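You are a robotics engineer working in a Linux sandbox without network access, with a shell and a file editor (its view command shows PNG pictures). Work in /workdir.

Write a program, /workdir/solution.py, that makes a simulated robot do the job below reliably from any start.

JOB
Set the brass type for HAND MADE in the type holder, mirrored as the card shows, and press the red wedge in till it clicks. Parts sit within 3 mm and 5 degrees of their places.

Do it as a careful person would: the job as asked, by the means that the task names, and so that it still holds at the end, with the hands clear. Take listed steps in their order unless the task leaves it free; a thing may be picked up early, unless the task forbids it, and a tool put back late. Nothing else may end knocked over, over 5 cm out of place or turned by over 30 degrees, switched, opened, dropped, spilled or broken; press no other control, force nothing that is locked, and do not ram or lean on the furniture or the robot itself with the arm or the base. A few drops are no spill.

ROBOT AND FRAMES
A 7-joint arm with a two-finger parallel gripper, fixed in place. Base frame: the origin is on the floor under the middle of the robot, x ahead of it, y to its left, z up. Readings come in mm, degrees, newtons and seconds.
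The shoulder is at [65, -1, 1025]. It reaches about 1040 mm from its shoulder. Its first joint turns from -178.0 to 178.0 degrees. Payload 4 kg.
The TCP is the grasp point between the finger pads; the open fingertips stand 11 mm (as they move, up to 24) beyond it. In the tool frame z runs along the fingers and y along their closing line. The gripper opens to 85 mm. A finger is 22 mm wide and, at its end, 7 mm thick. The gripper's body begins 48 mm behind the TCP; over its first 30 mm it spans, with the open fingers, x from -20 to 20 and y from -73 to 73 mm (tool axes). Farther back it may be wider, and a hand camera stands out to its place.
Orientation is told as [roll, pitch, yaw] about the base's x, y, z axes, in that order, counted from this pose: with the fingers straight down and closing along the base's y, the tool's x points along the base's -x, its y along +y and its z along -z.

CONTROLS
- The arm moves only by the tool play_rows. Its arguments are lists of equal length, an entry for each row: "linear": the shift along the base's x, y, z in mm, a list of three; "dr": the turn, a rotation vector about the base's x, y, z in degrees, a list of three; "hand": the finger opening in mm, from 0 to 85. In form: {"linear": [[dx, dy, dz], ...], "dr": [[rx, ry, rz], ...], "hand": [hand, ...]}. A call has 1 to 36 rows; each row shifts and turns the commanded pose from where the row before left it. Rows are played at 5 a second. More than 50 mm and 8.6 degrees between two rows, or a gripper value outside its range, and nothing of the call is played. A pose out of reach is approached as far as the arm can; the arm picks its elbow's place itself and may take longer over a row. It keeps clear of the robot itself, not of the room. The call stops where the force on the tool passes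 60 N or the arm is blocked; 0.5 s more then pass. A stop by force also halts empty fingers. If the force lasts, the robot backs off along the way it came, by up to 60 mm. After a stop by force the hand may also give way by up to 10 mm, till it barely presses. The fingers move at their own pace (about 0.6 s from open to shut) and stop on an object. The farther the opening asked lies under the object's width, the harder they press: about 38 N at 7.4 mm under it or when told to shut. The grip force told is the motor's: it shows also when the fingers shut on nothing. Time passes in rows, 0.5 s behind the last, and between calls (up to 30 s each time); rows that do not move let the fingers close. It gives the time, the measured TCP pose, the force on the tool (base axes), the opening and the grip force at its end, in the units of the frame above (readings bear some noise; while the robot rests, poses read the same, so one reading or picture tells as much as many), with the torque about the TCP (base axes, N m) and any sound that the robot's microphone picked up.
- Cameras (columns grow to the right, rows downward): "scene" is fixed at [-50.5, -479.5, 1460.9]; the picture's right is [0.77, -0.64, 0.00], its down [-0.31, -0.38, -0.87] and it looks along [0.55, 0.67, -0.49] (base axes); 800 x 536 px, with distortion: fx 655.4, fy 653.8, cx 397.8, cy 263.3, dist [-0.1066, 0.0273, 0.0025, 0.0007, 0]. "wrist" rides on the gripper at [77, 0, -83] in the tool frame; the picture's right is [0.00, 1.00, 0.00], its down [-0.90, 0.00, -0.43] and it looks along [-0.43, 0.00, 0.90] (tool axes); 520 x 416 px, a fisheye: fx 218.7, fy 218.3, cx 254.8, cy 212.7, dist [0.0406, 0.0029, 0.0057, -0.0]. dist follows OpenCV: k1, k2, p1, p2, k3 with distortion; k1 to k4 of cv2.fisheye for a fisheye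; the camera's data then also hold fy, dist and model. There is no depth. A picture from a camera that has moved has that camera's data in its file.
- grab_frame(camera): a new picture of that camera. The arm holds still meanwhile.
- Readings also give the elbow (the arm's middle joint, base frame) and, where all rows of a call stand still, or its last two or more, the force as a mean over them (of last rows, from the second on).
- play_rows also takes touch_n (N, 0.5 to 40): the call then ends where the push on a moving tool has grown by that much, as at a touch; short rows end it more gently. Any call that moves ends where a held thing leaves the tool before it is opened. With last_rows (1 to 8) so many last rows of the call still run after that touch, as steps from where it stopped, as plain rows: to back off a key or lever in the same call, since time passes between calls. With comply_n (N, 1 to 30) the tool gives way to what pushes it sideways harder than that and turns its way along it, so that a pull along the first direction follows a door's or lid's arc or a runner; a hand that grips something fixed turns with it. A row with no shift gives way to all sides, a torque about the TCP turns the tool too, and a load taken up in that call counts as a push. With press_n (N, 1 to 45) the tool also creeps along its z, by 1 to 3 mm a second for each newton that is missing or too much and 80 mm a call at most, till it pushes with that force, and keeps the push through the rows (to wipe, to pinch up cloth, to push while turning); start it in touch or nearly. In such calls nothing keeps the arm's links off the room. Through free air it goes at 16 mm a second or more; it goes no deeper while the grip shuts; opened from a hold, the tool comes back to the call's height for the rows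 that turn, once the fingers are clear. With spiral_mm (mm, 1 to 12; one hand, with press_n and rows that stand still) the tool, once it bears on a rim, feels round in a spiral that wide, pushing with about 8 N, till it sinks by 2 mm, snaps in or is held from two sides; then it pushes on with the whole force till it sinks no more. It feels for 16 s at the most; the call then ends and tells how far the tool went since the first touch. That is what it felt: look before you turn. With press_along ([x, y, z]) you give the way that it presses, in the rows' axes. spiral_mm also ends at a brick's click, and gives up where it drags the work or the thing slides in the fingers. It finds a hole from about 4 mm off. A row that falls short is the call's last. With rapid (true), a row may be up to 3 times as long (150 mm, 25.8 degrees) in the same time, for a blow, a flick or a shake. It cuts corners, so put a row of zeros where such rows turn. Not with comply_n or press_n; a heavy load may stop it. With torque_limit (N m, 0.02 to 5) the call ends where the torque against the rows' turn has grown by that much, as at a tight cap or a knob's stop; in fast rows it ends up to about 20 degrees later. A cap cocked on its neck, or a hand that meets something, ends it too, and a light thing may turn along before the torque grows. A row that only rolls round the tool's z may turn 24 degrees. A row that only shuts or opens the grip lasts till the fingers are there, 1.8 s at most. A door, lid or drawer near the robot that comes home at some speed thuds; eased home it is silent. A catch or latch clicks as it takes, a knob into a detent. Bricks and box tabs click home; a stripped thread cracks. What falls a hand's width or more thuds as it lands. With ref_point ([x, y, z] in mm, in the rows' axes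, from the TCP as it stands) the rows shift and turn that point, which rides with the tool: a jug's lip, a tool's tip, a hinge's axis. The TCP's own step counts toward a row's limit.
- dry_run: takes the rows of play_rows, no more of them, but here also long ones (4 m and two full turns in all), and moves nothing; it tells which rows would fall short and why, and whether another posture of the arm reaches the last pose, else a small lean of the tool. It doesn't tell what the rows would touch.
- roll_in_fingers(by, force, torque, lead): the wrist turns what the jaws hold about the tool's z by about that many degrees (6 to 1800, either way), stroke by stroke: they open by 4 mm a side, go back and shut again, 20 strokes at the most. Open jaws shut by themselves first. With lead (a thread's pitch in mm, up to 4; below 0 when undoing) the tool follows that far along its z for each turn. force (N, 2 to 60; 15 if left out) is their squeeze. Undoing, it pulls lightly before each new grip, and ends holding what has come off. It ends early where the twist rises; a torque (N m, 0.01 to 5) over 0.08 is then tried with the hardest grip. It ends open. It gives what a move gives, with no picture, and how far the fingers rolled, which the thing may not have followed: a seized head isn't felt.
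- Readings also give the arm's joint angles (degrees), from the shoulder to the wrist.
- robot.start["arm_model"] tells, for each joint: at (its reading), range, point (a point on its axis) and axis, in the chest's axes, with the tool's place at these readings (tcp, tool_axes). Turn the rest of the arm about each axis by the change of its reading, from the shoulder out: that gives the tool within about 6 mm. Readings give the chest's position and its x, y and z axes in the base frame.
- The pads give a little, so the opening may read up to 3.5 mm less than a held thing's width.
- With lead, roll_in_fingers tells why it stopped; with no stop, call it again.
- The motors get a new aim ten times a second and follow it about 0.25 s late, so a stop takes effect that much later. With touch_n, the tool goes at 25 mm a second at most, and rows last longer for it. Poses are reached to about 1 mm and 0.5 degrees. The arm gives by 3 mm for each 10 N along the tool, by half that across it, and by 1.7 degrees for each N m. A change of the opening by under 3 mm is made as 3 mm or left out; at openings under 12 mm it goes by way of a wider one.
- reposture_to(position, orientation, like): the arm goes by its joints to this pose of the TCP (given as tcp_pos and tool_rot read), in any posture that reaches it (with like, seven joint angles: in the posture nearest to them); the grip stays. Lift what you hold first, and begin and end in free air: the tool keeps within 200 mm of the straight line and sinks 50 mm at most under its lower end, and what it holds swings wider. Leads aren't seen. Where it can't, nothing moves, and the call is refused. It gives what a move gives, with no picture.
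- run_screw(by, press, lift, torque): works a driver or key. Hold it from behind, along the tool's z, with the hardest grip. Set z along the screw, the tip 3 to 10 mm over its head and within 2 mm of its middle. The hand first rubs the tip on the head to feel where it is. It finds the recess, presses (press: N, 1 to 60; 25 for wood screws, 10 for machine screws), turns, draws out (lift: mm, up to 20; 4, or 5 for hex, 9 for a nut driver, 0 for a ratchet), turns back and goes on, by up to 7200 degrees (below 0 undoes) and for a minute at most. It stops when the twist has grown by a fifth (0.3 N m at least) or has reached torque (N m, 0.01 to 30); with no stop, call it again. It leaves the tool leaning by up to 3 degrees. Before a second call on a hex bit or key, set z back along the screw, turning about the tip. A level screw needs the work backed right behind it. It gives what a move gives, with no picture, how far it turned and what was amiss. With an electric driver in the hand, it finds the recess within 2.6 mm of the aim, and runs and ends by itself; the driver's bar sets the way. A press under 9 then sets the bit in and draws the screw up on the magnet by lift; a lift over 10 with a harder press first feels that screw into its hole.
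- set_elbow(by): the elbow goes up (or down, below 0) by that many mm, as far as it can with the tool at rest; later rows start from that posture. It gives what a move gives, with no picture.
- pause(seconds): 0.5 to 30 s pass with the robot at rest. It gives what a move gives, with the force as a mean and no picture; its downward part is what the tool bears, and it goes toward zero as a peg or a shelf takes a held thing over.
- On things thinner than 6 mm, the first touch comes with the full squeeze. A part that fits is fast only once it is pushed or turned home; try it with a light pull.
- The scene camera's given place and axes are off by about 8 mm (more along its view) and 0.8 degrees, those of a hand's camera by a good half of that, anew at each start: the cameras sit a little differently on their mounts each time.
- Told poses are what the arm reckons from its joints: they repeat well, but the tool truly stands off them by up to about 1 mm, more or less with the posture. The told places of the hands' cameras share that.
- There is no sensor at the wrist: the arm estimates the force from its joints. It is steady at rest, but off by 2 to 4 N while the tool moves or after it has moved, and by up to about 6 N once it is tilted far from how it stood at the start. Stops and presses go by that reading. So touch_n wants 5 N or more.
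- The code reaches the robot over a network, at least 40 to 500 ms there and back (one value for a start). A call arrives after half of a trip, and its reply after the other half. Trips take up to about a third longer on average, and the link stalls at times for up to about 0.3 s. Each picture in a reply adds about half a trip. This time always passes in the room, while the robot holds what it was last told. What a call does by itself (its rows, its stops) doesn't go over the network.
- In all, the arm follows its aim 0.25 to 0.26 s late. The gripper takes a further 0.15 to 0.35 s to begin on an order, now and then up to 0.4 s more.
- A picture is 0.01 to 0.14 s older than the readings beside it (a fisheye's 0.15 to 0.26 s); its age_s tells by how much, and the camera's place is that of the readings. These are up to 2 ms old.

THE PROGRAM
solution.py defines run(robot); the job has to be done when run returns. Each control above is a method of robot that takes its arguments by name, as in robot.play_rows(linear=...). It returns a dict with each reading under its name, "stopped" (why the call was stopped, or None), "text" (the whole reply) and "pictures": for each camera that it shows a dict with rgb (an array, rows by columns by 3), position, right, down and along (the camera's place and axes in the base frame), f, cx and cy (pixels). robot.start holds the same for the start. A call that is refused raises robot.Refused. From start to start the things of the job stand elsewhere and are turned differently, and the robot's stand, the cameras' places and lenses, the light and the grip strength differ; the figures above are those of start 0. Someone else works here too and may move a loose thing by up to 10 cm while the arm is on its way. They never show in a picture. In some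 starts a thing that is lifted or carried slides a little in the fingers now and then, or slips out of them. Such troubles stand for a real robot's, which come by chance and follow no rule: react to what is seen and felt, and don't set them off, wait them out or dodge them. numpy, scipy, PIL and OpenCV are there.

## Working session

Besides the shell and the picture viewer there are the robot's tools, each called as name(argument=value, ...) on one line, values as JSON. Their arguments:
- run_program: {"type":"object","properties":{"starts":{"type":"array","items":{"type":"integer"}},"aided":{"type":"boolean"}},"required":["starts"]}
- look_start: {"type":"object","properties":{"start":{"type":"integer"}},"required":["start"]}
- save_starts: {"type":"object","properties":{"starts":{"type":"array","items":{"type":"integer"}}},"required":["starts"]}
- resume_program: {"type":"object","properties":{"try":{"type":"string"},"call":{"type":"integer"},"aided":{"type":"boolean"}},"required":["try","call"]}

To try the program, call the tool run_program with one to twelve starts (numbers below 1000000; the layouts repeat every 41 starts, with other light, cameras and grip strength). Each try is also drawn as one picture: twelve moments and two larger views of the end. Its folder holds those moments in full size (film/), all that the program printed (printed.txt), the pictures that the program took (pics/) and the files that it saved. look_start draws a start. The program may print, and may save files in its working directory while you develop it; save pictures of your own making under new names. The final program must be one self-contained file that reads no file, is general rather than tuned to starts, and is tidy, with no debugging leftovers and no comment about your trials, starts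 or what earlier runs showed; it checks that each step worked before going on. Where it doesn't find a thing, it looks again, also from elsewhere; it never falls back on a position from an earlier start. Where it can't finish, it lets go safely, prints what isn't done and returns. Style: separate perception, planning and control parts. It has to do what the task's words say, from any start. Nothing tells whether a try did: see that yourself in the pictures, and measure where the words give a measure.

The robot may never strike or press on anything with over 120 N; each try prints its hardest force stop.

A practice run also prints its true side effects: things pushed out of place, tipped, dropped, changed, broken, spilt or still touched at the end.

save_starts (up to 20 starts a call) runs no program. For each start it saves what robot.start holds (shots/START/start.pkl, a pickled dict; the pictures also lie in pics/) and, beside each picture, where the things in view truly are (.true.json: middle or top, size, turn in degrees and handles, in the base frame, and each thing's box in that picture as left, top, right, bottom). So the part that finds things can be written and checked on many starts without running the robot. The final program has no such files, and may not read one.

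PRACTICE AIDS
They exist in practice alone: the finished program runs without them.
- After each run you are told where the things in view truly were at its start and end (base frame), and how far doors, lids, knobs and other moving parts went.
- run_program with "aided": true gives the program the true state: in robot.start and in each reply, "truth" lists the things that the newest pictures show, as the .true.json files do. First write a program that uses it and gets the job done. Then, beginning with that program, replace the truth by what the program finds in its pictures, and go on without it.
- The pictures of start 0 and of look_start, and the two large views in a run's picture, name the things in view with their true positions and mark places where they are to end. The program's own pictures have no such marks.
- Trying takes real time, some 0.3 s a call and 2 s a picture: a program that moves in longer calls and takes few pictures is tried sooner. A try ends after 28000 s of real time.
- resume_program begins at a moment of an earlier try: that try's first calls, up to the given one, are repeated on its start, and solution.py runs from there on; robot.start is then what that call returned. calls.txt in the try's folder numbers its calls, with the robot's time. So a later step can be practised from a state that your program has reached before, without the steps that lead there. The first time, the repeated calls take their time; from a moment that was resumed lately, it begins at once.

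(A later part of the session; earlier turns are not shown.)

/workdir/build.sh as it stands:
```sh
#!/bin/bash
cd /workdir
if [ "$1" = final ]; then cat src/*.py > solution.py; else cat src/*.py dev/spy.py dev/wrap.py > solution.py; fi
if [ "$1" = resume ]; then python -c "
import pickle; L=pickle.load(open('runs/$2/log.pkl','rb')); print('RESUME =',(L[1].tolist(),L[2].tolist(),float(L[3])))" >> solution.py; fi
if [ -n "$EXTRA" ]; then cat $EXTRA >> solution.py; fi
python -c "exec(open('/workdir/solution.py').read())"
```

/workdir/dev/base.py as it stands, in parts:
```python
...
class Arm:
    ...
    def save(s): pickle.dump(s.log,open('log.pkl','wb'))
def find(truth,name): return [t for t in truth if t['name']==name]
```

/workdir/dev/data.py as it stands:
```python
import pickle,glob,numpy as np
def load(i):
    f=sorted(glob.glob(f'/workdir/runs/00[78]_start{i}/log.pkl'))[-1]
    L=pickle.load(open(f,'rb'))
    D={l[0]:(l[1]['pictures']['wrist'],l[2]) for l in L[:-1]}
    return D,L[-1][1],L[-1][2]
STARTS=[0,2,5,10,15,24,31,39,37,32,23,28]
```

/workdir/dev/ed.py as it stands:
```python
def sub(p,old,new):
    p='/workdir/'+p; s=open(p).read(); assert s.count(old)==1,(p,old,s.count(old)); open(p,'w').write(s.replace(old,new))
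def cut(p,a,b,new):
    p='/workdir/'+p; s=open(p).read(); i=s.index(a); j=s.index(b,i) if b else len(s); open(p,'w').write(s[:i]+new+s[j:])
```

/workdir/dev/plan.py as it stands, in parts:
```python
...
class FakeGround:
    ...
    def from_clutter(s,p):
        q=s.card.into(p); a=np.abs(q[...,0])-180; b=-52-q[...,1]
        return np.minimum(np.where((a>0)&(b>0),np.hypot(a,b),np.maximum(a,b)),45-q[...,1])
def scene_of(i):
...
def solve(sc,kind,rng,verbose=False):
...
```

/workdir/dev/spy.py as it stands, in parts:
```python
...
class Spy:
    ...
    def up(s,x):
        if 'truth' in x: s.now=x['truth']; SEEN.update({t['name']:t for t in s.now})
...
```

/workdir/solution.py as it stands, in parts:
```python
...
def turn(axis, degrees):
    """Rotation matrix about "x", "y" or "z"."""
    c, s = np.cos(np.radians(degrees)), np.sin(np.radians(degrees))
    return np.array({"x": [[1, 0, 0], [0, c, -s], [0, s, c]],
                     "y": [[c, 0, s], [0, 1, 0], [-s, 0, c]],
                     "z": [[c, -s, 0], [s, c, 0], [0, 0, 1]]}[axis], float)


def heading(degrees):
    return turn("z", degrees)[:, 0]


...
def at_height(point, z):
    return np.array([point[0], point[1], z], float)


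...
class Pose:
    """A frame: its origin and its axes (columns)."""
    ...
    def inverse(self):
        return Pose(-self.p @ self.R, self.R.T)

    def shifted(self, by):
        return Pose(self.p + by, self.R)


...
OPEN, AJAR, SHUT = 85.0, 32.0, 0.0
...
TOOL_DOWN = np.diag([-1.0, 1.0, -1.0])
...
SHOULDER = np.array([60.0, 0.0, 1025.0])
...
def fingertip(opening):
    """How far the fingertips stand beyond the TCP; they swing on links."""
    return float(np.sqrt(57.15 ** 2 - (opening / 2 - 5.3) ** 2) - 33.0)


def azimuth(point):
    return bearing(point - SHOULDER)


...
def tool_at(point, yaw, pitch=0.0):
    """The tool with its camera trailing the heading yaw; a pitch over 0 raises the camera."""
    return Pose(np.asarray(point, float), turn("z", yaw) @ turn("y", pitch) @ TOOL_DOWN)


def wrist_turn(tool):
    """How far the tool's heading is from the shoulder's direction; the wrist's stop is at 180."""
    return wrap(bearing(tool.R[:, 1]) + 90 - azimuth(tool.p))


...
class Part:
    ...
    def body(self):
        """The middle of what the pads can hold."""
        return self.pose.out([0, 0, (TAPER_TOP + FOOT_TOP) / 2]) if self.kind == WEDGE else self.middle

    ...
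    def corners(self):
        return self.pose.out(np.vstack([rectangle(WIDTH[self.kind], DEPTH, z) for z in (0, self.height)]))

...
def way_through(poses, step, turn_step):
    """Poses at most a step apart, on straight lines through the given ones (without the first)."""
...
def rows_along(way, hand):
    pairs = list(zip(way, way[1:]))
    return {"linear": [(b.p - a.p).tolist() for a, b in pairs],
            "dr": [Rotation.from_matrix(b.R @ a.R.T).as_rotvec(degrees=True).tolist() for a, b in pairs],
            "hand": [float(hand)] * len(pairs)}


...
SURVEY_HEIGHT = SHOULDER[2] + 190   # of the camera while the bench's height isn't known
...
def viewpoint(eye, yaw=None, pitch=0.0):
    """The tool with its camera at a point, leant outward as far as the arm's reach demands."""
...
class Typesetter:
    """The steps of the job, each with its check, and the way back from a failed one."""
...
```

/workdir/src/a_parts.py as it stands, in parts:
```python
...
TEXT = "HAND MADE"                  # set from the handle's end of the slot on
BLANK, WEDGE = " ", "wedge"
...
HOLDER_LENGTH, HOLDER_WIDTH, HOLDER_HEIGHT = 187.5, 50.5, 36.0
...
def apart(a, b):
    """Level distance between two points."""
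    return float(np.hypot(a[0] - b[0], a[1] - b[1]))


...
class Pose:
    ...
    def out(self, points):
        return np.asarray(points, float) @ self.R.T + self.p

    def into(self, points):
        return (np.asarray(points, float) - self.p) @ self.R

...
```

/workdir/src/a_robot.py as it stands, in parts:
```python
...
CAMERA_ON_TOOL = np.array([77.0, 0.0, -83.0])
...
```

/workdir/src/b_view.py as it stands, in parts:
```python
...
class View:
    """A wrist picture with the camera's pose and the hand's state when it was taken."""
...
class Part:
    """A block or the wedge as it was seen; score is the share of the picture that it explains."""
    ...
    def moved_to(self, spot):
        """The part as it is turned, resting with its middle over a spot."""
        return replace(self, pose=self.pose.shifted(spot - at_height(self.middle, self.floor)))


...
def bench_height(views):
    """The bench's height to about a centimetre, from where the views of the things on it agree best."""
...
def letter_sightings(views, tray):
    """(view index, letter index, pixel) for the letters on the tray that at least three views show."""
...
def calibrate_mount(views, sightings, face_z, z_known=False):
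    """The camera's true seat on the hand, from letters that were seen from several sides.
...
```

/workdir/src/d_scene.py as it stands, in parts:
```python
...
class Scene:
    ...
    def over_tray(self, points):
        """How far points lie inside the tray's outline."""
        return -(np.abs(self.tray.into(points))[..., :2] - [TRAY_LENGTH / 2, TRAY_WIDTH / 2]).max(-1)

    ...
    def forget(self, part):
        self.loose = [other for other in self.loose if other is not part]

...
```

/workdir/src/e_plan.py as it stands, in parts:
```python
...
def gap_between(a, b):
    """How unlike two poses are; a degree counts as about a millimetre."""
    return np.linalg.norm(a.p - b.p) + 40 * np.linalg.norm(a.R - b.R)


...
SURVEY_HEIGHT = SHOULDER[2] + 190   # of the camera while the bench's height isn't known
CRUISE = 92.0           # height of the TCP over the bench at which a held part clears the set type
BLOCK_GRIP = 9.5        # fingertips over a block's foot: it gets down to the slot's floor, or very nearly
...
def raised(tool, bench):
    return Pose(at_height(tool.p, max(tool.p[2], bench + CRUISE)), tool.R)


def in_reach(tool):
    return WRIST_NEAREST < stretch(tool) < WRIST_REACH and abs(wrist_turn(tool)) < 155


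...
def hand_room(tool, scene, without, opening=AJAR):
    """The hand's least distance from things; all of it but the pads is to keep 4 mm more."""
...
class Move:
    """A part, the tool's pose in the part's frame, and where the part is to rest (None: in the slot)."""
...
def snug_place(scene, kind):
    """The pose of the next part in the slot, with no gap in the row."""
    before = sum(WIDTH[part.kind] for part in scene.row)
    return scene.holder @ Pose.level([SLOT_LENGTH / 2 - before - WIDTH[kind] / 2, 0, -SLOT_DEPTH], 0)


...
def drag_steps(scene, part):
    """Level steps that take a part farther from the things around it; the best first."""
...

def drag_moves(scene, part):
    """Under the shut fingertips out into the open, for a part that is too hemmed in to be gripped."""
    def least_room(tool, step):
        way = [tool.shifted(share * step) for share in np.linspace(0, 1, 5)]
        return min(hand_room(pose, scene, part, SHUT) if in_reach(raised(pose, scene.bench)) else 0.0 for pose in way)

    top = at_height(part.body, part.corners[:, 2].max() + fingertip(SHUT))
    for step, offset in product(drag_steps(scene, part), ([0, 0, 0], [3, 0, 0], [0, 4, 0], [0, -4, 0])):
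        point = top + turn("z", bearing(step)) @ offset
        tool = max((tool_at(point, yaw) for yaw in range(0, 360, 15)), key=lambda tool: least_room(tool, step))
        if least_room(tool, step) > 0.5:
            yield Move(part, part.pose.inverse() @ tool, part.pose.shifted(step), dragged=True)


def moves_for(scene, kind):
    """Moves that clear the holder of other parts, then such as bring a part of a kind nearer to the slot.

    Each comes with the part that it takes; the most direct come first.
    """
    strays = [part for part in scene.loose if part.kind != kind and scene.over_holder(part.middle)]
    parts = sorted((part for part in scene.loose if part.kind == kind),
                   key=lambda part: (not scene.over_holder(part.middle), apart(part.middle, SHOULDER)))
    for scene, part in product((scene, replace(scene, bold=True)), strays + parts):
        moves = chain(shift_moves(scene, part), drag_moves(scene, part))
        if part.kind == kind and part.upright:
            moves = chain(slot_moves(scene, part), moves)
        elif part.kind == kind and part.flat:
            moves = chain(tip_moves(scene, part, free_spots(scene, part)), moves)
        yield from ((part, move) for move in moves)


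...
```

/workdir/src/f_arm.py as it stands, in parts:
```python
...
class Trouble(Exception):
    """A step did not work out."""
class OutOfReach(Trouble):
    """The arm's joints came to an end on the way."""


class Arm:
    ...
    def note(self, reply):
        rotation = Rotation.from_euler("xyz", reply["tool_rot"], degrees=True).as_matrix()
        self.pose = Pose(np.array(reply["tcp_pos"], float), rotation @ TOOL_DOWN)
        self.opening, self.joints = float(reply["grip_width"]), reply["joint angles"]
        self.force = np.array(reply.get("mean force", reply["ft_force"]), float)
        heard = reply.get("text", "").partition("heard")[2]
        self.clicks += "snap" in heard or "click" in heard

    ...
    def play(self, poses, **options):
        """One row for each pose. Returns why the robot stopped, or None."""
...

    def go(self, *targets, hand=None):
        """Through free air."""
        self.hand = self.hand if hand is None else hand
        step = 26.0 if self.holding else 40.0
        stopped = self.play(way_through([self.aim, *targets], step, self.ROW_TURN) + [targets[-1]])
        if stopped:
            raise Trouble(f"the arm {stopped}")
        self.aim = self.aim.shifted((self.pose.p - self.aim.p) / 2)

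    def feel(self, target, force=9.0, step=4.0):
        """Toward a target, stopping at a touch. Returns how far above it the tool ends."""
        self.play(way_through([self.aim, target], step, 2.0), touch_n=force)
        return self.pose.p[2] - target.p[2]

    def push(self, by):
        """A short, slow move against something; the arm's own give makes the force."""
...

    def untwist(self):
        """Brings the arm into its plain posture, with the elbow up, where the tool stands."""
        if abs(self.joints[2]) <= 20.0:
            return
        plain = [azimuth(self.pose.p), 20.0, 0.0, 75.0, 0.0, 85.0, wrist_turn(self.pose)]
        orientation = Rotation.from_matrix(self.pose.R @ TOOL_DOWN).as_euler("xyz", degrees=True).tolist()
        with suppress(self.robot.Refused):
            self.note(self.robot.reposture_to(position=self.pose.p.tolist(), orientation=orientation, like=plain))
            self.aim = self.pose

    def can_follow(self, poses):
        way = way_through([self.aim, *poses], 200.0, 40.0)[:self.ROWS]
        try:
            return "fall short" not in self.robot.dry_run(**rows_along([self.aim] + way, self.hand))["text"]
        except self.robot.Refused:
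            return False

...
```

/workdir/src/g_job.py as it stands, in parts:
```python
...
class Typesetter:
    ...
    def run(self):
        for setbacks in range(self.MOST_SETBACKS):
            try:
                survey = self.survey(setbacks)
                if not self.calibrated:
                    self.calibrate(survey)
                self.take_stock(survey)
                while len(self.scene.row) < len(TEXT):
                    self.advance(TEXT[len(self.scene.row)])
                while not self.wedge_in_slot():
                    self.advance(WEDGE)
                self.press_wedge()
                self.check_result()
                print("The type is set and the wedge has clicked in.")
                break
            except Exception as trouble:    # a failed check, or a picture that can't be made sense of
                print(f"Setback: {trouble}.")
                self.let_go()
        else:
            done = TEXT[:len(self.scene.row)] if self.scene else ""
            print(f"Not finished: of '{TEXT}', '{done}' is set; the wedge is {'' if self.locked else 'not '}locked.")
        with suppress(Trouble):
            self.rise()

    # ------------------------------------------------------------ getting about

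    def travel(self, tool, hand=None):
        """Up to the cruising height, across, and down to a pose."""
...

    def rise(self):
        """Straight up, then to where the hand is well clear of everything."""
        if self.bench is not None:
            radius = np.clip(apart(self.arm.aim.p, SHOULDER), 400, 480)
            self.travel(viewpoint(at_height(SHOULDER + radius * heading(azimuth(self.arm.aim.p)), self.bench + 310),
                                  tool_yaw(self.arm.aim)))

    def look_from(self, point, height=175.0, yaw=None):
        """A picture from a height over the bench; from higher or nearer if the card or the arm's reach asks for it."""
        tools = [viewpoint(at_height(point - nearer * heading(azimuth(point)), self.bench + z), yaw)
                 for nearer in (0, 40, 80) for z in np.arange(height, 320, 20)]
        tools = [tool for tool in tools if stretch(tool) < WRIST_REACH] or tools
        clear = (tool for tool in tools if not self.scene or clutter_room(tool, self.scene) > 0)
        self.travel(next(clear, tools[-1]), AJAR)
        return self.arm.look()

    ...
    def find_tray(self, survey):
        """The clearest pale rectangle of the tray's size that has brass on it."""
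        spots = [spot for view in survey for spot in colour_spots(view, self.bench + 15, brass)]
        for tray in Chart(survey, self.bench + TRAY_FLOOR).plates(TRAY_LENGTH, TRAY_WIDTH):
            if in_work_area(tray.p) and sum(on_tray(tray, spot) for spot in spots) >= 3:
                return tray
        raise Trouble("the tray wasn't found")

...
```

```bash
cd /workdir && cat src/*.py > solution.py && cat >> solution.py <<'E'


def run(robot):
    job = Typesetter(robot); arm = job.arm
    def test(name, poses):
        way = way_through([arm.aim, *poses], 20., 4.)[:36]
        t = robot.dry_run(**rows_along([arm.aim] + way, OPEN))["text"]
        print(name, len(way), t[:18], t[t.find("("):][:60] if "(" in t else "")
    for d in ([60,0,0],[-60,0,0],[0,60,0],[0,-40,0],[0,0,60],[0,0,-60]):
        test(d, [arm.aim.shifted(d)])
    for a in (20,-20):
        test(f"yaw{a}", [Pose(arm.aim.p, turn("z",a)@arm.aim.R)])
    tool = viewpoint(at_height(SHOULDER + 530 * heading(86), SURVEY_HEIGHT), 86 - 90, 8)
    for d in ([80,0,0],[80,-40,0],[0,0,60],[0,0,-60],[0,-40,0]):
        test(f"via{d}", [arm.aim.shifted(d), tool])
    plain = [azimuth(tool.p), 20.0, 0.0, 75.0, 0.0, 85.0, wrist_turn(tool)]
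    o = Rotation.from_matrix(tool.R @ TOOL_DOWN).as_euler("xyz", degrees=True).tolist()
    try:
        print(robot.reposture_to(position=tool.p.tolist(), orientation=o, like=plain)["text"][:420])
    except robot.Refused as e:
        print("refused", e)
E
python - <<'E'
from PIL import Image
a=Image.open('/workdir/shots/595/pics/000_scene.png').convert('RGB')
b=Image.open('/workdir/runs/052_start606/film/'+sorted(__import__('os').listdir('/workdir/runs/052_start606/film'))[-1]).convert('RGB')
W=Image.new('RGB',(1600,536)); W.paste(a,(0,0)); W.paste(b,(800,0)); W.save('/tmp/ab.png')
E
cat shots/595/pics/000_scene.json | head -c 300
```

```text
{"position": [428.9, -262.8, 1583.7], "right": [0.9686, 0.2486, 0.0], "down": [0.1529, -0.5958, -0.7884], "along": [-0.196, 0.7637, -0.6151], "f": 655.4, "cx": 397.8, "cy": 263.3, "fy": 653.8, "dist": [-0.1066, 0.0273, 0.0025, 0.0007, 0], "model": "radial", "age_s": 0.074}
```

resume_program(try="052_start595", call=1, aided=true)

```text
start 595: the program ran to its end; ended at 7 s after 14 calls; force stops 0; side effects: none; picture: runs/055_start595/film.png
truly, at the start (base frame, mm): type holder middle [391.0, 351.0, 903.0], turned -48.0 degrees; letter h type block middle [157.0, 566.0, 902.0], turned -23.0 degrees; letter a type block middle [36.0, 563.0, 902.0], turned 158.0 degrees; letter n type block middle [133.0, 640.0, 902.0], turned -30.0 degrees; letter d type block middle [182.0, 493.0, 902.0], turned -24.0 degrees; blank type block middle [60.0, 613.0, 900.0], turned -21.0 degrees; letter m type block middle [230.0, 594.0, 902.0], turned -29.0 degrees; letter a type block middle [109.0, 590.0, 902.0], turned -22.0 degrees; letter d type block middle [84.0, 664.0, 902.0], turned 151.0 degrees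; letter e type block middle [133.0, 516.0, 902.0], turned 62.0 degrees; locking wedge middle [275.0, 345.0, 893.0], turned -107.0 degrees; letter t type block middle [85.0, 539.0, 902.0], turned -29.0 degrees; type tray middle [133.0, 578.0, 889.0], turned -26.0 degrees; letter l type block middle [206.0, 543.0, 902.0], turned 156.0 degrees; letter k type block middle [182.0, 617.0, 902.0], turned -22.0 degrees
truly, at the end (base frame, mm): type holder middle [391.0, 351.0, 903.0], turned -48.0 degrees; letter h type block middle [157.0, 566.0, 902.0], turned -23.0 degrees; letter a type block middle [36.0, 563.0, 902.0], turned 158.0 degrees; letter n type block middle [133.0, 640.0, 902.0], turned -30.0 degrees; letter d type block middle [182.0, 493.0, 902.0], turned -24.0 degrees; blank type block middle [60.0, 613.0, 900.0], turned -21.0 degrees; letter m type block middle [230.0, 594.0, 902.0], turned -29.0 degrees; letter a type block middle [109.0, 590.0, 902.0], turned -22.0 degrees; letter d type block middle [84.0, 664.0, 902.0], turned 151.0 degrees; letter e type block middle [133.0, 516.0, 902.0], turned 62.0 degrees; locking wedge middle [275.0, 345.0, 893.0], turned -107.0 degrees; letter l type block middle [206.0, 543.0, 902.0], turned 156.0 degrees; letter t type block middle [85.0, 539.0, 902.0], turned -29.0 degrees; letter k type block middle [182.0, 617.0, 902.0], turned -22.0 degrees; type tray middle [133.0, 578.0, 889.0], turned -26.0 degrees; wooden edge slicker middle [334.0, 694.0, 897.0], turned -43.0 degrees
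[60, 0, 0] 3 would fall short:  (row 1: the arm would meet the robot's body; short by 20.0 m
[-60, 0, 0] 3 would fall short:  (row 1: the arm would meet the robot's body; short by 15.0 m
[0, 60, 0] 3 would fall short:  (row 1: the arm would meet the robot's body; short by 20.0 m
[0, -40, 0] 2 every row is in re 
[0, 0, 60] 3 would fall short:  (row 1: the arm would meet the robot's body; short by 20.0 m
[0, 0, -60] 3 every row is in re 
yaw20 5 every row is in re 
yaw-20 5 every row is in re 
via[80, 0, 0] 13 would fall short:  (row 1: the arm would meet the robot's body; short by 20.0 m
via[80, -40, 0] 16 would fall short:  (row 7: the arm would meet the robot's body; short by 10.0 m
via[0, 0, 60] 15 would fall short:  (row 1: the arm would meet the robot's body; short by 20.0 m
via[0, 0, -60] 15 every row is in re 
via[0, -40, 0] 15 would fall short:  (row 5: the arm would meet the robot's body; short by 19.0 m
clock: 6.8
tcp_pos: [162.1, 524.6, 1122.1]
tool_rot: [-0.2, 8.1, -4.0]
ft_force: [-0.4, 0.5, -0.5]
moment: [-0.07, -0.16, 0.06]
grip_width: 85.2
grip_force: 0.1
joint angles: [72.4, 33.7, -4.5, 46.6, -5.6, 101.3, 98.8]
elbow: [136.0, 221.0, 1374.9]
chest position: [0.1, 0.2, 1024.7]
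chest axes: [[1.0, 0.0, 0.0], [0.0, 1.0, 0.0], [0.0, 0.0, 1.0]]
```

View /workdir/runs/052_start606/film.png

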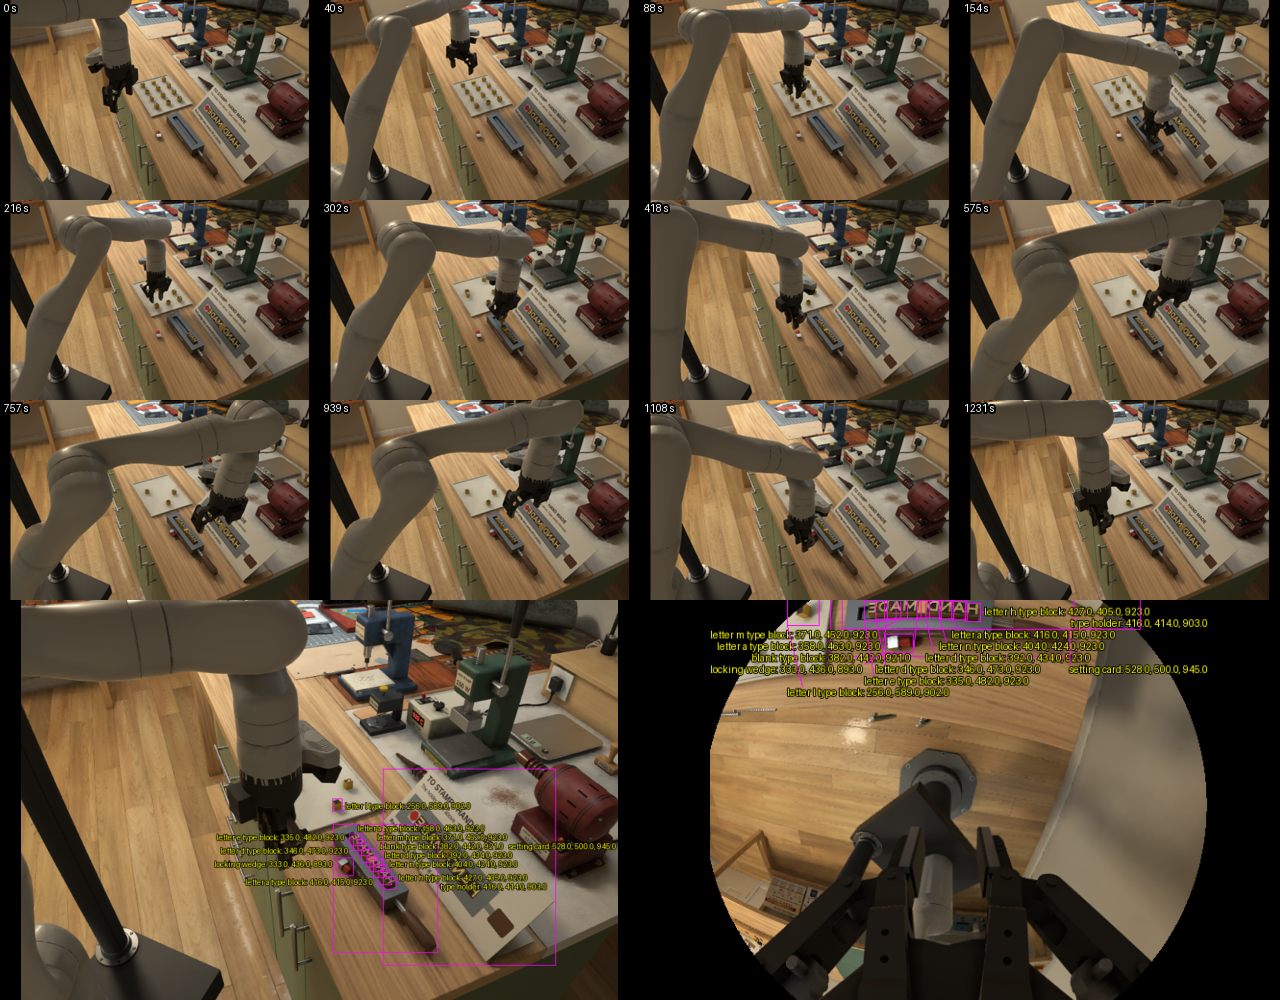

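```bash
cd /workdir && ls dev && cat dev/wrap.py | head -70 && sed -n 1,40p src/b_view.py && grep -n "^class \|^def " src/b_view.py | tr '\n' ';' | cut -c1-1800; grep -n "class Part" -A62 src/b_view.py
```

```text
an.py
base.py
cal0.pkl
cal10.pkl
cal15.pkl
cal2.pkl
cal23.pkl
cal24.pkl
cal28.pkl
cal31.pkl
cal32.pkl
cal37.pkl
cal39.pkl
cal5.pkl
cam.py
crop.py
data.py
e1.py
e2.py
e3.py
ed.py
exp1.py
hf.py
inject.py
inject2.py
lay.py
lib.py
m1.py
m2.py
m3.py
mont.py
plan.py
post.py
show.py
slides.py
spy.py
t1.py
t10.py
t11.py
t12.py
t13.py
t14.py
t15.py
t16.py
t17.py
t18.py
t2.py
t3.py
t4.py
t5.py
t6.py
t7.py
t8.py
t9.py
tr.py
tr.sh
v1.py
wrap.py


_T=Typesetter
def _truth(sp,p,kind=None):
    c=[t for t in (sp.now or []) if 'centre' in t and 'size' in t and (kind is None or kind in t['name'])]
    return min(c,key=lambda t:apart(t['centre'],p)) if c else None
def run(robot):
    import traceback
    sp=Spy(robot); job=Typesetter(sp); job.MOST_SETBACKS=10; g=globals(); D=sp.f
    def dbg(*a): D.write('# '+' '.join(str(x) for x in a)+'\n'); D.flush()
    def fmt(p): return 'None' if p is None else f"{p.kind!r} {p.middle.round(1)} z{p.pose.R[:,2].round(1)} yaw{p.pose.yaw:.1f} fl{p.floor:.1f} s{p.score:.2f}"
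    def hook(name,show,obj=None):
        f=getattr(obj,name) if obj else g[name]
        def w(*a,**k):
            r=f(*a,**k); dbg(name,show(r,*a,**k)); return r
        setattr(obj,name,w) if obj else g.__setitem__(name,w)
    hook('bench_height',lambda r,*a:round(r,1))
    hook('calibrate_mount',lambda r,*a,**k:(r[0].p.round(2),Rotation.from_matrix(r[0].R).as_rotvec(degrees=True).round(2),round(r[1],2),len(r[2]),np.percentile(r[2],[50,75,100]).round(2)))
    hook('fit_holder',lambda r,v,h,*a:None if r is None else (r.p.round(2),round(r.yaw,2),'moved',h.into(r.p).round(2)))
    hook('part_in_slot',lambda r,v,p,k:(k,None if r is None else (p.into(r.pose.p).round(1),round(r.score,2))))
    hook('touch_holder',lambda r,*a:(round(r,2),round(job.bench+r,2)),job)
    hook('inspect',lambda r,p,k:(p.round(),k,fmt(r)),job)
    hook('take_stock',lambda r,*a:(len(job.scene.row),'; '.join(fmt(p) for p in job.scene.loose)),job)
    hook('pick',lambda r,m:(fmt(r.part),'d',(r.part.middle-m.part.middle).round(1),'slot' if r.goal is None else r.goal.p.round(),'pitch',round(np.degrees(np.arcsin(r.pick.R[2,0]))),'w',job.arm.opening),job)
    hook('feel',lambda r,*a:round(r,1),job.arm)
    hook('drag',lambda r,m:(fmt(r.part),(r.goal.p-r.part.pose.p).round()),job)
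    if 'RESUME' in g:
        job.arm.mount=Pose(np.array(RESUME[0]),np.array(RESUME[1])); job.bench=RESUME[2]; job.calibrated=True; job.depth_readings=[16.9]
        if job.arm.opening>6 and sp.start['grip_force']>5: job.arm.hand=SHUT
        elif job.arm.opening<60: job.arm.hand=AJAR
    import builtins
    def pr(*a):
        import sys
        builtins.print(f'[c{sp.n}]',*a); dbg('PRINT',*a)
        if sys.exc_info()[0] not in (None,Trouble): builtins.print(traceback.format_exc()[-900:])
    g['print']=pr
    try:
        job.run()
    finally:
        pickle.dump((LOG,job.arm.mount.p,job.arm.mount.R,job.bench,WAYS,SEEN),open('log.pkl','wb'))


# ============================================================================
# Perception
# ============================================================================

class View:
    """A wrist picture with the camera's pose and the hand's state when it was taken."""

    def __init__(self, picture, tool, opening, mount=IDENTITY):
        axes = np.array([picture["right"], picture["down"], picture["along"]], float).T
        self.told = Pose(np.array(picture["position"], float), Rotation.from_matrix(axes).as_matrix())
        self.seat(mount)
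        self.tool, self.opening = tool, opening
        self.focal = np.array([picture["f"], picture.get("fy", picture["f"])], float)
        self.centre = np.array([picture["cx"], picture["cy"]], float)
        self.dist = np.array(picture["dist"], float)[:4]
        self.develop(picture["rgb"])

    def develop(self, rgb):
        self.rgb = np.asarray(rgb, np.float32)
        self.level = float(np.median(self.rgb[:len(self.rgb) // 2]))
        self.grey = self.rgb[..., :2].mean(-1) / self.level
        red, green, blue = np.log(cv2.GaussianBlur(self.rgb, (0, 0), 0.7) + 0.04 * self.level + 1).transpose(2, 0, 1)
        self.warmth = red - blue            # high on wood and brass, low on steel and tray
        self.gold = 2 * green - red - blue  # high on brass, far below zero on red

    def seat(self, mount):
        """Corrects the told pose of the camera by how it truly sits on the hand."""
        self.camera = self.told @ mount

    def without(self, parts):
        """This view with parts painted over in the colour around them, so that what touches them stands alone."""
        rgb, view = self.rgb.copy(), copy(self)
        for part in parts:
            outline = cv2.convexHull(self.pixels(part.corners).round().astype(np.int32))
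            away = ndimage.distance_transform_edt(cv2.fillConvexPoly(np.ones(self.grey.shape, np.uint8), outline, 0))
            if away.min() == 0:
                rgb[away < 1.5] = np.median(rgb[(away > 3) & (away < 8)], 0)
        view.develop(rgb)
7:class View:;88:def showing(views, spot):;93:def standardised(values):;98:def peaks(score, least, spacing):;104:def descend(misfit, steps, rounds=10):;131:class Part:;176:def walls(lower, upper):;180:def stroke_outlines(letter):;193:class Shape:;226:class Window:;272:def misfit_in(windows, part, blur=0.9):;276:def fit_in(windows, part, rounds=10, freedom=SLIDE):;292:def refine(views, part, freedom=SLIDE):;301:def best_of(views, guesses, keep=3, freedom=SLIDE):;316:def glyph_bank():;339:def letter_guesses(view, face, radius):;361:def read_block(views, spot):;367:def upright_guesses(view, spot):;374:def block_around(kind, centre, R):;379:def look_alikes(block):;385:def pattern_at(views, block, z):;400:def right_way_round(views, block, kind):;410:def read_stray_block(views, spot, kind):;420:def read_askew_block(views, near, kind):;428:def read_wedge(views, spot):;441:def read_row(views, holder):;455:def part_in_slot(view, place, kind):;461:def wedge_in_slot(view, place):;470:def letter_in_slot(view, place, letter):;480:def blank_in_slot(view, place):;491:def brass(view):;495:def red(view):;499:def colour_middle(views, near, colour, radius=16.0):;511:def colour_spots(view, z, colour, slant=50.0):;525:class Chart:;561:class Ground:;582:def on_tray(tray, point):;586:def toward_handle(view, holder):;597:def holder_edges(view, holder, reach):;621:def fit_holder(view, holder, reach=7.0):;638:def bench_height(views):;658:def letter_sightings(views, tray):;678:def calibrate_mount(views, sightings, face_z, z_known=False):;
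131:class Part:
132-    """A block or the wedge as it was seen; score is the share of the picture that it explains."""
133-    kind: str
134-    pose: Pose
135-    score: float = 1.0
136-
137-    @property
138-    def name(self):
139-        return name_of(self.kind)
140-
141-    @property
142-    def height(self):
143-        return {WEDGE: KNOB_TOP, BLANK: BODY_HEIGHT}.get(self.kind, FACE_HEIGHT)
144-
145-    @property
146-    def middle(self):
147-        return self.pose.out([0, 0, self.height / 2])
148-
149-    @property
150-    def body(self):
151-        """The middle of what the pads can hold."""
152-        return self.pose.out([0, 0, (TAPER_TOP + FOOT_TOP) / 2]) if self.kind == WEDGE else self.middle
153-
154-    @property
155-    def corners(self):
156-        return self.pose.out(np.vstack([rectangle(WIDTH[self.kind], DEPTH, z) for z in (0, self.height)]))
157-
158-    @property
159-    def floor(self):
160-        return float(self.corners[:, 2].min())
161-
162-    @property
163-    def upright(self):
164-        return self.pose.R[2, 2] > 0.98
165-
166-    @property
167-    def flat(self):
168-        """Whether it rests on one of its faces."""
169-        return np.abs(self.pose.R[2]).max() > 0.98
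170-
171-    def moved_to(self, spot):
172-        """The part as it is turned, resting with its middle over a spot."""
173-        return replace(self, pose=self.pose.shifted(spot - at_height(self.middle, self.floor)))
174-
175-
176-def walls(lower, upper):
177-    return [np.array([lower[k - 1], lower[k], upper[k], upper[k - 1]]) for k in range(4)]
178-
179-
180-def stroke_outlines(letter):
181-    """The letter's face as convex pieces."""
182-    half = np.array([WIDTH[letter] / 2 - STROKE, (LETTER_HEIGHT - STROKE) / 2])
183-    pieces = []
184-    for stroke in GLYPHS[letter]:
185-        corners = np.column_stack([np.array(stroke) * half, np.zeros(len(stroke))])
186-        for a, b in zip(corners, corners[1:]):
187-            square = np.abs(b - a)[:2].min() < 1e-6
188-            pen = rectangle(STROKE, STROKE, FACE_HEIGHT) if square else circle(0.52 * STROKE, FACE_HEIGHT, 8)
189-            pieces.append(np.vstack([a + pen, b + pen]))
190-    return pieces
191-
192-
193-class Shape:
```

```bash
cd /workdir && cat dev/plan.py; sed -n 561,580p src/b_view.py; grep -n reposture runs/052_start606/calls.txt | head -3; awk 'NR>=175 && NR<=262' runs/052_start606/calls.txt | awk '{printf "%s:%s:%s ", $1,$2,substr($4,1,1)}'; python - <<'E'
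import json,glob
for f in sorted(glob.glob('/workdir/runs/052_start606/pics/*_wrist.json'))[60:125]:
    j=json.load(open(f)); print(f[-14:-11],[round(v) for v in j['position']],end=' ')
E
```

```text
from lib import *
from lay import layout
import time
LOCAL=[]
T0=layout(0); tr=T0['type tray']; P0=Pose.level(at_height(tr['centre'],890),tr['yaw'])
for n,t in T0.items():
    if 'block' in n: LOCAL.append((tname(t),P0.inverse()@Pose.level(at_height(t['centre'],890),t['yaw'])))
assert len(LOCAL)==12
class FakeGround:
    def __init__(s,card): s.card=card
    def woody(s,p): return s.from_clutter(p)>5
    def from_clutter(s,p):
        q=s.card.into(p); a=np.abs(q[...,0])-180; b=-52-q[...,1]
        return np.minimum(np.where((a>0)&(b>0),np.hypot(a,b),np.maximum(a,b)),45-q[...,1])
def scene_of(i):
    T=layout(i); h=T['type holder']; H=Pose.level(at_height(np.array(h['centre'])-53.5*heading(h['yaw']),921),h['yaw'])
    t=[t for n,t in T.items() if n.startswith('letter h')][0]
    tray=Pose.level(at_height(t['centre'],890),t['yaw'])@[p for k,p in LOCAL if k=='H'][0].inverse()
    c=T.get('setting card'); yaw=-45 if azimuth(tray.p)>55 else -90
    card=Pose.level(c['centre'],c['yaw']) if c else Pose.level(H.p+135*heading(yaw+90)+30*heading(yaw),yaw)
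    while FakeGround(card).from_clutter(tray.out(rectangle(250,200,0))).min()<0: card=card.shifted(5*heading(yaw+90))
    loose=[Part(k,tray@p) for k,p in LOCAL]
    w=T.get('locking wedge'); sc=Scene(885.,FakeGround(card),tray,H,[],loose,[])
    if w: sc.loose.append(Part(WEDGE,Pose(np.zeros(3),turn('z',w['yaw'])@turn('y',90))).moved_to(at_height(w['centre'],885)))
    return sc
def solve(sc,kind,rng,verbose=False):
    for n in range(1,8):
        t=time.time(); r=next(moves_for(sc,kind),None); TIMES.append(time.time()-t)
        if r is None: return None
        part,move=r; sc.forget(part)
        if verbose: print('  ',kind,part.middle.round(),'DRAG' if move.dragged else '->',None if move.goal is None else move.goal.p.round(),'pitch',round(np.degrees(np.arcsin(move.pick.R[2,0]))),'wt',round(wrist_turn(move.pick)),round(wrist_turn(move.drop(sc))))
        if move.goal is None: sc.row.append(Part(kind,snug_place(sc,kind))); return n
        q=replace(move.part,pose=move.goal); sc.used_spots.append((kind,q.middle)); own=Pose(q.pose.p-q.middle,q.pose.R)
        sc.loose.append(replace(q,pose=Pose.level(q.middle+[*rng.normal(0,1,2),0],rng.normal(0,1.5))@own))
    return 99
TIMES=[]
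def fall(sc,kind,rng):
    part=next(moves_for(sc,kind))[0]; sc.forget(part)
    faces=[turn("y", 90), turn("y", -90), turn("x", 90), turn("x", -90), turn("x", 180),np.eye(3)]
    for _ in range(999):
        p=part.middle+(snug_place(sc,kind).p-part.middle)*rng.random()+rng.normal(0,20,3)
        q=Part(kind,Pose(p,turn('z',rng.uniform(0,360))@faces[rng.integers(6)])).moved_to(sc.spot_under(p))
        if sc.over_holder(p):
            q=q.moved_to(at_height(p,921 if not any(apart(p,o.middle)<17 for o in sc.row) else 934)); break
        if room(q.corners,sc,None).min()>1 and room(q.middle[None],sc,None).min()>10 and abs(sc.over_tray(p))>12: break
    sc.loose=[o for o in sc.loose if o.kind!=kind or rng.random()<0]+[q]; return q
if __name__=='__main__':
    rng=np.random.default_rng(1)
    if sys.argv[1]=='plain':
        for i in map(int,sys.argv[2:] or range(41)):
            sc=scene_of(i); print(i,[solve(sc,k,rng,len(sys.argv)>2) for k in list(TEXT)+[WEDGE]],flush=True)
    else:
        for seed in range(int(sys.argv[2]),int(sys.argv[3])):
            rng=np.random.default_rng(seed); sc=scene_of(seed%41); n=rng.integers(10); K=list(TEXT)+[WEDGE]
            for k in K[:n]:
                p=min((p for p in sc.loose if p.kind==k),key=lambda p:apart(p.middle,SHOULDER)); sc.forget(p); sc.row.append(Part(k,snug_place(sc,k)))
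            try: q=fall(sc,K[n],rng)
            except (StopIteration,TypeError): print(seed,'nofirst'); continue
            gap=room(q.corners,sc,q).min(); r=solve(sc,K[n],rng,len(sys.argv)>4)
            print(f'{seed}:{r}' if r and r<6 else f'\n{seed} FAIL {r} stage {n} {q.middle.round()} z{q.pose.R[:,2].round(1)} gap {gap:.0f}\n',end=' ',flush=True)
    print('times',np.percentile(TIMES,[50,90,100]).round(2))
class Ground:
    """What surrounds the tray and the holder: bare wood, and clutter such as the card and the machines' mat."""

    def __init__(self, chart, tray, holder):
        ring = np.vstack([rectangle(TRAY_LENGTH + 40, width, 0) for width in range(0, int(TRAY_WIDTH), 20)])
        self.chart = chart
        self.tint = ndimage.uniform_filter(chart.warmth, 3) - np.median(chart.at(chart.warmth, tray.out(ring)))
        clutter = (self.tint < -0.22) & (np.linalg.norm((chart.points - SHOULDER)[..., :2], axis=-1) > 380)
        for pose, size in ((tray, [TRAY_LENGTH, TRAY_WIDTH]), (holder, [HOLDER_LENGTH, HOLDER_WIDTH])):
            clutter &= (np.abs(pose.into(chart.points))[..., :2] > np.array(size) / 2 + 8).any(-1)
        clutter = ndimage.binary_opening(ndimage.binary_fill_holes(clutter), iterations=7)
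        self.free = chart.STEP * (ndimage.distance_transform_edt(~clutter) - ndimage.distance_transform_edt(clutter))

    def woody(self, points):
        return np.abs(self.chart.at(self.tint, points)) < 0.2

    def from_clutter(self, points):
        """The level distance of points from the clutter; below 0 over it."""
        return self.chart.at(self.free, points)

202:202 382.4 s reposture_to
323:323 624.8 s reposture_to
352:352 685.1 s reposture_to
175:332.8:p 176:333.1:g 177:335.2:p 178:335.5:g 179:337.6:p 180:337.9:g 181:341.4:d 182:344.4:p 183:344.7:g 184:346.0:p 185:348.2:p 186:350.2:p 187:356.4:p 188:356.6:g 189:358.2:p 190:361.1:p 191:362.9:p 192:363.9:p 193:365.6:p 194:367.4:p 195:367.6:g 196:368.1:d 197:376.1:p 198:377.0:p 199:377.3:g 200:379.1:p 201:381.2:p 202:382.4:r 203:385.6:p 204:385.8:g 205:388.3:p 206:388.6:g 207:391.1:p 208:391.4:g 209:393.9:p 210:394.1:g 211:396.7:p 212:396.9:g 213:403.7:p 214:404.0:g 215:406.2:p 216:406.5:g 217:408.4:p 218:408.6:g 219:411.1:p 220:411.4:g 221:413.5:p 222:413.8:g 223:418.3:p 224:418.6:g 225:420.7:p 226:420.9:g 227:423.1:p 228:423.3:g 229:426.1:d 230:430.2:p 231:430.5:g 232:431.9:p 233:434.0:p 234:436.2:p 235:438.4:p 236:442.0:p 237:443.9:p 238:448.7:p 239:449.0:g 240:451.1:p 241:451.4:g 242:453.5:p 243:453.8:g 244:457.2:d 245:462.4:p 246:462.7:g 247:464.0:p 248:466.2:p 249:468.0:p 250:472.2:p 251:472.4:g 252:474.4:p 253:477.3:p 254:479.1:p 255:480.9:p 256:482.8:p 257:483.1:g 258:483.6:d 259:490.0:p 260:490.3:g 261:491.7:p 262:494.0:p 251 [373, 452, 1133] 253 [404, 423, 1059] 255 [343, 474, 1060] 257 [234, 607, 1075] 259 [153, 681, 1074] 262 [302, 461, 1060] 264 [222, 410, 1060] 266 [306, 366, 1060] 269 [218, 532, 1025] 278 [169, 642, 1059] 280 [108, 568, 1059] 282 [202, 552, 1060] 285 [102, 527, 1046] 291 [311, 500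, 1060] 297 [334, 482, 1060] 300 [309, 375, 1057] 309 [100, 569, 1215] 311 [301, 517, 1215] 313 [470, 396, 1214] 316 [585, 223, 1215] 318 [630, 20, 1215] 320 [372, 446, 1134] 322 [405, 422, 1060] 324 [344, 474, 1060] 326 [236, 605, 1074] 328 [155, 679, 1075] 330 [386, 473, 1061] 332 [300, 432, 1060] 335 [379, 379, 1060] 339 [32, 530, 1214] 341 [224, 504, 1215] 344 [393, 412, 1215] 346 [518, 265, 1215] 348 [583, 83, 1215] 350 [374, 450, 1135] 352 [405, 423, 1060] 354 [344, 475, 1060] 356 [235, 607, 1075] 358 [153, 680, 1075] 360 [387, 474, 1060] 362 [300, 433, 1060] 365 [379, 379, 1060] 370 [94, 488, 1215] 372 [268, 443, 1216] 374 [412, 340, 1216] 376 [511, 190, 1215] 379 [550, 16, 1215] 381 [373, 452, 1135] 383 [404, 423, 1059] 385 [343, 475, 1059] 387 [234, 606, 1075] 389 [153, 680, 1075] 391 [386, 474, 1060] 393 [300, 432, 1060] 395 [378, 379, 1060] 401 [28, 569, 1216] 403 [236, 542, 1215] 405 [419, 442, 1215] 407 [554, 285, 1215] 409 [622, 89, 1216] 411 [372, 449, 1135] 413 [405, 423, 1060] 415 [343, 474, 1060] 417 [234, 607, 1074] 420 [152, 680, 1074] 
```

```bash
cd /workdir && cat dev/lib.py | head -30; cat > dev/near.py <<'E'
from plan import *
from multiprocessing import Pool
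FACES=[turn("y", 90), turn("y", -90), turn("x", 90), turn("x", -90), turn("x", 180),np.eye(3)]
def case(seed):
    rng=np.random.default_rng(seed); sc=scene_of(seed%41); K=list(TEXT)+[WEDGE]; n=9 if seed%2 else rng.integers(9)
    for k in K[:n]:
        p=min((p for p in sc.loose if p.kind==k),key=lambda p:apart(p.middle,SHOULDER)); sc.forget(p); sc.row.append(Part(k,snug_place(sc,k)))
    kind=K[n]; sc.loose=[o for o in sc.loose if o.kind!=kind]
    side=1 if sc.holder.into(SHOULDER)[1]>0 else -1
    if rng.random()<0.3: side=-side
    yaw=sc.holder.yaw+90*rng.integers(4)+rng.normal(0,12) if rng.random()<0.6 else rng.uniform(0,360)
    R=turn('z',yaw)@FACES[rng.choice([0,1,2,3,5] if kind==WEDGE else range(6))]
    q=Part(kind,Pose(np.zeros(3),R)); x=rng.uniform(-95,95); gap=rng.uniform(0,8)
    q=q.moved_to(at_height(sc.holder.out([x,side*60,0]),885))
    q=replace(q,pose=q.pose.shifted(-side*sc.holder.R[:,1]*((side*sc.holder.into(q.corners)[:,1]).min()-HOLDER_WIDTH/2-gap)))
    if sc.over_tray(q.corners).max()>0 or sc.ground.from_clutter(q.corners).min()<0: return None
    sc.loose.append(q); return sc,q,n,x,gap,side*np.sign(sc.holder.into(SHOULDER)[1])
def one(seed):
    c=case(seed)
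    if c is None: return None
    sc,q,n,x,gap,near=c; t=time.time()
    r=solve(sc,q.kind,np.random.default_rng(0),len(sys.argv)>3)
    return seed,r,f'{seed}: r={r} {q.name} near={near:.0f} x={x:.0f} gap={gap:.1f} z={sc.holder.R.T@q.pose.R[:,2].round(1)} card={sc.ground.from_clutter(q.corners).min():.0f}',time.time()-t
if __name__=='__main__':
    np.set_printoptions(precision=1,suppress=True)
    with Pool() as P: R=[r for r in P.map(one,range(int(sys.argv[1]),int(sys.argv[2])),1) if r]
    bad=[r for r in R if r[1] is None or r[1]>6]
    for r in bad[:25]: print(r[2])
    print(len(bad),'of',len(R),'moves',np.bincount([min(r[1] or 0,8) for r in R]),'time',np.percentile([r[3] for r in R],[50,90,100]))
E
./build.sh final; nproc; cd dev && time timeout 570 python near.py 0 160
```

```text
import sys; sys.path.insert(0,'/workdir/dev')
import glob
exec(''.join(open(f).read() for f in sorted(glob.glob('/workdir/src/*.py'))))
from data import *; from mont import mont
def toolpose(r): return Pose(np.array(r['tcp_pos'],float),Rotation.from_euler('xyz',r['tool_rot'],degrees=True).as_matrix()@TOOL_DOWN)
def mk(d,mount=IDENTITY): return View(d[0],toolpose(d[1]),d[1]['grip_width'],mount)
def tname(t): return t['name'].split()[1].upper() if 'letter' in t['name'] else ' '
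import pickle
def runlog(run):
    f=glob.glob(f'/workdir/runs/{run}/log.pkl') or glob.glob(f'/workdir/runs/{run}*/log.pkl'); assert len(f)==1,f
    L=pickle.load(open(f[0],'rb'))
    return (L,IDENTITY,885.) if isinstance(L,list) else (L[0],Pose(L[1],L[2]),L[3])
def lv(e,mount=IDENTITY): return mk(e[1:],mount)
2
0: r=None letter D near=-1 x=78 gap=4.9 z=[1. 0. 0.] card=19
5: r=None wedge near=1 x=-85 gap=3.1 z=[ 1.  -0.2  0. ] card=66
15: r=None wedge near=1 x=14 gap=1.2 z=[-1.   0.2  0. ] card=82
17: r=None wedge near=1 x=-54 gap=3.1 z=[ 1.  -0.2  0. ] card=82
25: r=None wedge near=-1 x=-95 gap=1.5 z=[-0.9  0.5  0. ] card=8
41: r=None wedge near=1 x=66 gap=2.8 z=[ 0.6 -0.8  0. ] card=98
43: r=None wedge near=1 x=17 gap=1.8 z=[-1.   0.2  0. ] card=84
44: r=None letter A near=-1 x=68 gap=1.3 z=[-0.2  1.   0. ] card=9
67: r=None wedge near=1 x=19 gap=3.5 z=[ 1.  -0.1  0. ] card=124
72: r=None letter E near=-1 x=-36 gap=4.6 z=[-1.   0.4  0. ] card=41
83: r=None wedge near=1 x=-30 gap=2.0 z=[-1.  -0.1  0. ] card=95
87: r=None wedge near=1 x=-14 gap=1.5 z=[-0.8 -0.7  0. ] card=104
88: r=None blank near=1 x=31 gap=1.0 z=[-0.4  0.9  0. ] card=111
93: r=None wedge near=1 x=31 gap=0.5 z=[1.  0.2 0. ] card=119
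94: r=None letter H near=1 x=-32 gap=2.1 z=[ 0.4 -1.   0. ] card=107
103: r=None wedge near=1 x=68 gap=0.8 z=[-1.   0.2  0. ] card=80
105: r=None wedge near=1 x=-20 gap=1.6 z=[-1. -0.  0.] card=104
106: r=None blank near=-1 x=-69 gap=2.6 z=[-0.6  0.8  0. ] card=145
107: r=None wedge near=1 x=-2 gap=0.6 z=[-0.9 -0.3  0. ] card=130
111: r=None wedge near=-1 x=51 gap=0.9 z=[0.1 1.  0. ] card=25
119: r=None wedge near=1 x=49 gap=0.2 z=[-0.4 -0.9  0. ] card=105
133: r=None wedge near=1 x=19 gap=1.9 z=[-1.   0.3  0. ] card=153
136: r=None letter E near=-1 x=1 gap=7.6 z=[0.9 0.3 0. ] card=5
137: r=None wedge near=1 x=-6 gap=3.8 z=[-1.1 -0.   0. ] card=111
139: r=None wedge near=1 x=85 gap=0.7 z=[-1.   0.2  0. ] card=106
27 of 154 moves [27  1 31 54 26  9  6] time [ 0.7 11.3 13.5]
real	3m33.791s
user	6m51.488s
sys	0m0.234s
```

```bash
cd /workdir && PYTHONPATH=dev python - <<'E'
from ed import sub, cut
cut('src/e_plan.py','def drag_moves(scene, part):','def moves_for(','''def drag_moves(scene, part):
    """Under the shut fingertips out into the open, for a part that is too hemmed in to be gripped.

    The tips cover the part's middle, but may stand off it, away from what hems it in.
    """
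    def room_at(tool):
        return hand_room(tool, scene, part, SHUT) if in_reach(raised(tool, scene.bench)) else 0.0

    steps, found = drag_steps(scene, part), []
    top = at_height(part.body, part.corners[:, 2].max() + fingertip(SHUT))
    for yaw, x, y in product(range(0, 360, 15), (0, -4, 4, -7, 7, -10.5, 10.5), (0, -4, 4)) if steps else ():
        tool = tool_at(top + turn("z", yaw) @ [x, y, 0], yaw)
        found.append((np.hypot(x, y), room_at(tool), tool))
    tools = [tool for _, gap, tool in sorted(found, key=lambda entry: entry[0] - 2 * min(entry[1], 3)) if gap > 0.5]
    for step in steps:
        for tool in tools[:40]:
            if all(room_at(tool.shifted(share * step)) > 0.5 for share in (1, 0.5, 0.25, 0.75)):
                yield Move(part, part.pose.inverse() @ tool, part.pose.shifted(step), dragged=True)
                break


''')
cut('src/f_arm.py','    def go(self','    def feel(','''    def go(self, *targets, hand=None):
        """Through free air; high up and empty, by the joints if the straight way is barred."""
        self.hand = self.hand if hand is None else hand
        step = 26.0 if self.holding else 40.0
        try:
            stopped = self.play(way_through([self.aim, *targets], step, self.ROW_TURN) + [targets[-1]])
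        except OutOfReach:
            if self.holding or not self.reposture(targets[-1]):
                raise
            return
        if stopped:
            raise Trouble(f"the arm {stopped}")
        self.aim = self.aim.shifted((self.pose.p - self.aim.p) / 2)

''')
cut('src/f_arm.py','    def untwist(self','    def can_follow(','''    def reposture(self, tool):
        """By the joints to a pose high in the air, in the plain posture with the elbow up. Returns whether it went."""
        if min(self.pose.p[2], tool.p[2]) < SWING_HEIGHT:
            return False
        plain = [azimuth(tool.p), 20.0, 0.0, 75.0, 0.0, 85.0, wrist_turn(tool)]
        orientation = Rotation.from_matrix(tool.R @ TOOL_DOWN).as_euler("xyz", degrees=True).tolist()
        with suppress(self.robot.Refused):
            self.note(self.robot.reposture_to(position=tool.p.tolist(), orientation=orientation, like=plain))
        self.aim = self.pose
        return gap_between(self.pose, tool) < 5.0

    def untwist(self):
        if abs(self.joints[2]) > 20.0:
            self.reposture(self.pose)

''')
sub('src/f_arm.py','''"""The arm's joints came to an end on the way."""''','''"""The arm's joints came to an end on the way, or it would have met the robot's own body."""''')
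sub('src/e_plan.py','''CRUISE = 92.0 ''','''SWING_HEIGHT = SHOULDER[2] + 70     # of the TCP, from which on the arm may go by its joints
CRUISE = 92.0 ''')
cut('src/g_job.py','    def rise(self):','    def look_from(','''    def rise(self):
        """Straight up, then to where the hand is well clear of everything and the elbow of the robot's mast."""
        if self.bench is not None:
            radius, angle = np.clip(apart(self.arm.aim.p, SHOULDER), 400, 480), min(azimuth(self.arm.aim.p), 75.0)
            eye = at_height(SHOULDER + radius * heading(angle), self.bench + 310)
            self.travel(viewpoint(eye, angle - 180 + np.clip(wrist_turn(self.arm.aim), -140, 140)))

''')
sub('src/g_job.py','''        self.rise()
        self.arm.untwist()
''','''        with suppress(OutOfReach):
            self.rise()
        self.arm.untwist()
''')
E
./build.sh final; awk 'length>120' solution.py; cd dev && time timeout 570 python near.py 0 160
```

```text
44: r=None letter A near=-1 x=68 gap=1.3 z=[-0.2  1.   0. ] card=9
1 of 154 moves [ 1  1 31 54 43 15  9] time [1.  2.5 5.8]
real	1m33.768s
user	2m59.998s
sys	0m0.214s
```

```bash
cd /workdir && cat > dev/recal.py <<'E'
from lib import *
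import json
from PIL import Image
run=sys.argv[1]; fs=sorted(glob.glob(f'/workdir/runs/{run}/pics/*_wrist.json'))[1:12]
def v(f):
    j=json.load(open(f)); j['rgb']=np.array(Image.open(f[:-4]+'png').convert('RGB'))
    A=np.array([j['right'],j['down'],j['along']]).T; T=np.array([[0,1,0],[-0.9,0,-0.43],[-0.43,0,0.9]]).T
    R=Rotation.from_matrix(A@np.linalg.inv(T)).as_matrix()
    return View(j,Pose(np.array(j['position'])-R@CAMERA_ON_TOOL,R),85.)
V=[v(f) for f in fs]; job=Typesetter.__new__(Typesetter); job.bench=bench_height(V[:5]); tray=job.find_tray(V[:5])
S=letter_sightings(V[5:],tray); m,z,e=calibrate_mount(V[5:],S,913.,z_known=True)
print(job.bench,len(S),m.p,np.percentile(e,75))
pickle.dump(([],m.p,m.R,885.),open(f'/workdir/runs/{run}/log.pkl','wb'))
E
cd dev && python recal.py 052_start606 && cd .. && ./build.sh resume 052_start606
```

```text
888.5814791004959 56 [2.8488557  2.29072069 1.65260203] 0.27794373086665974
```

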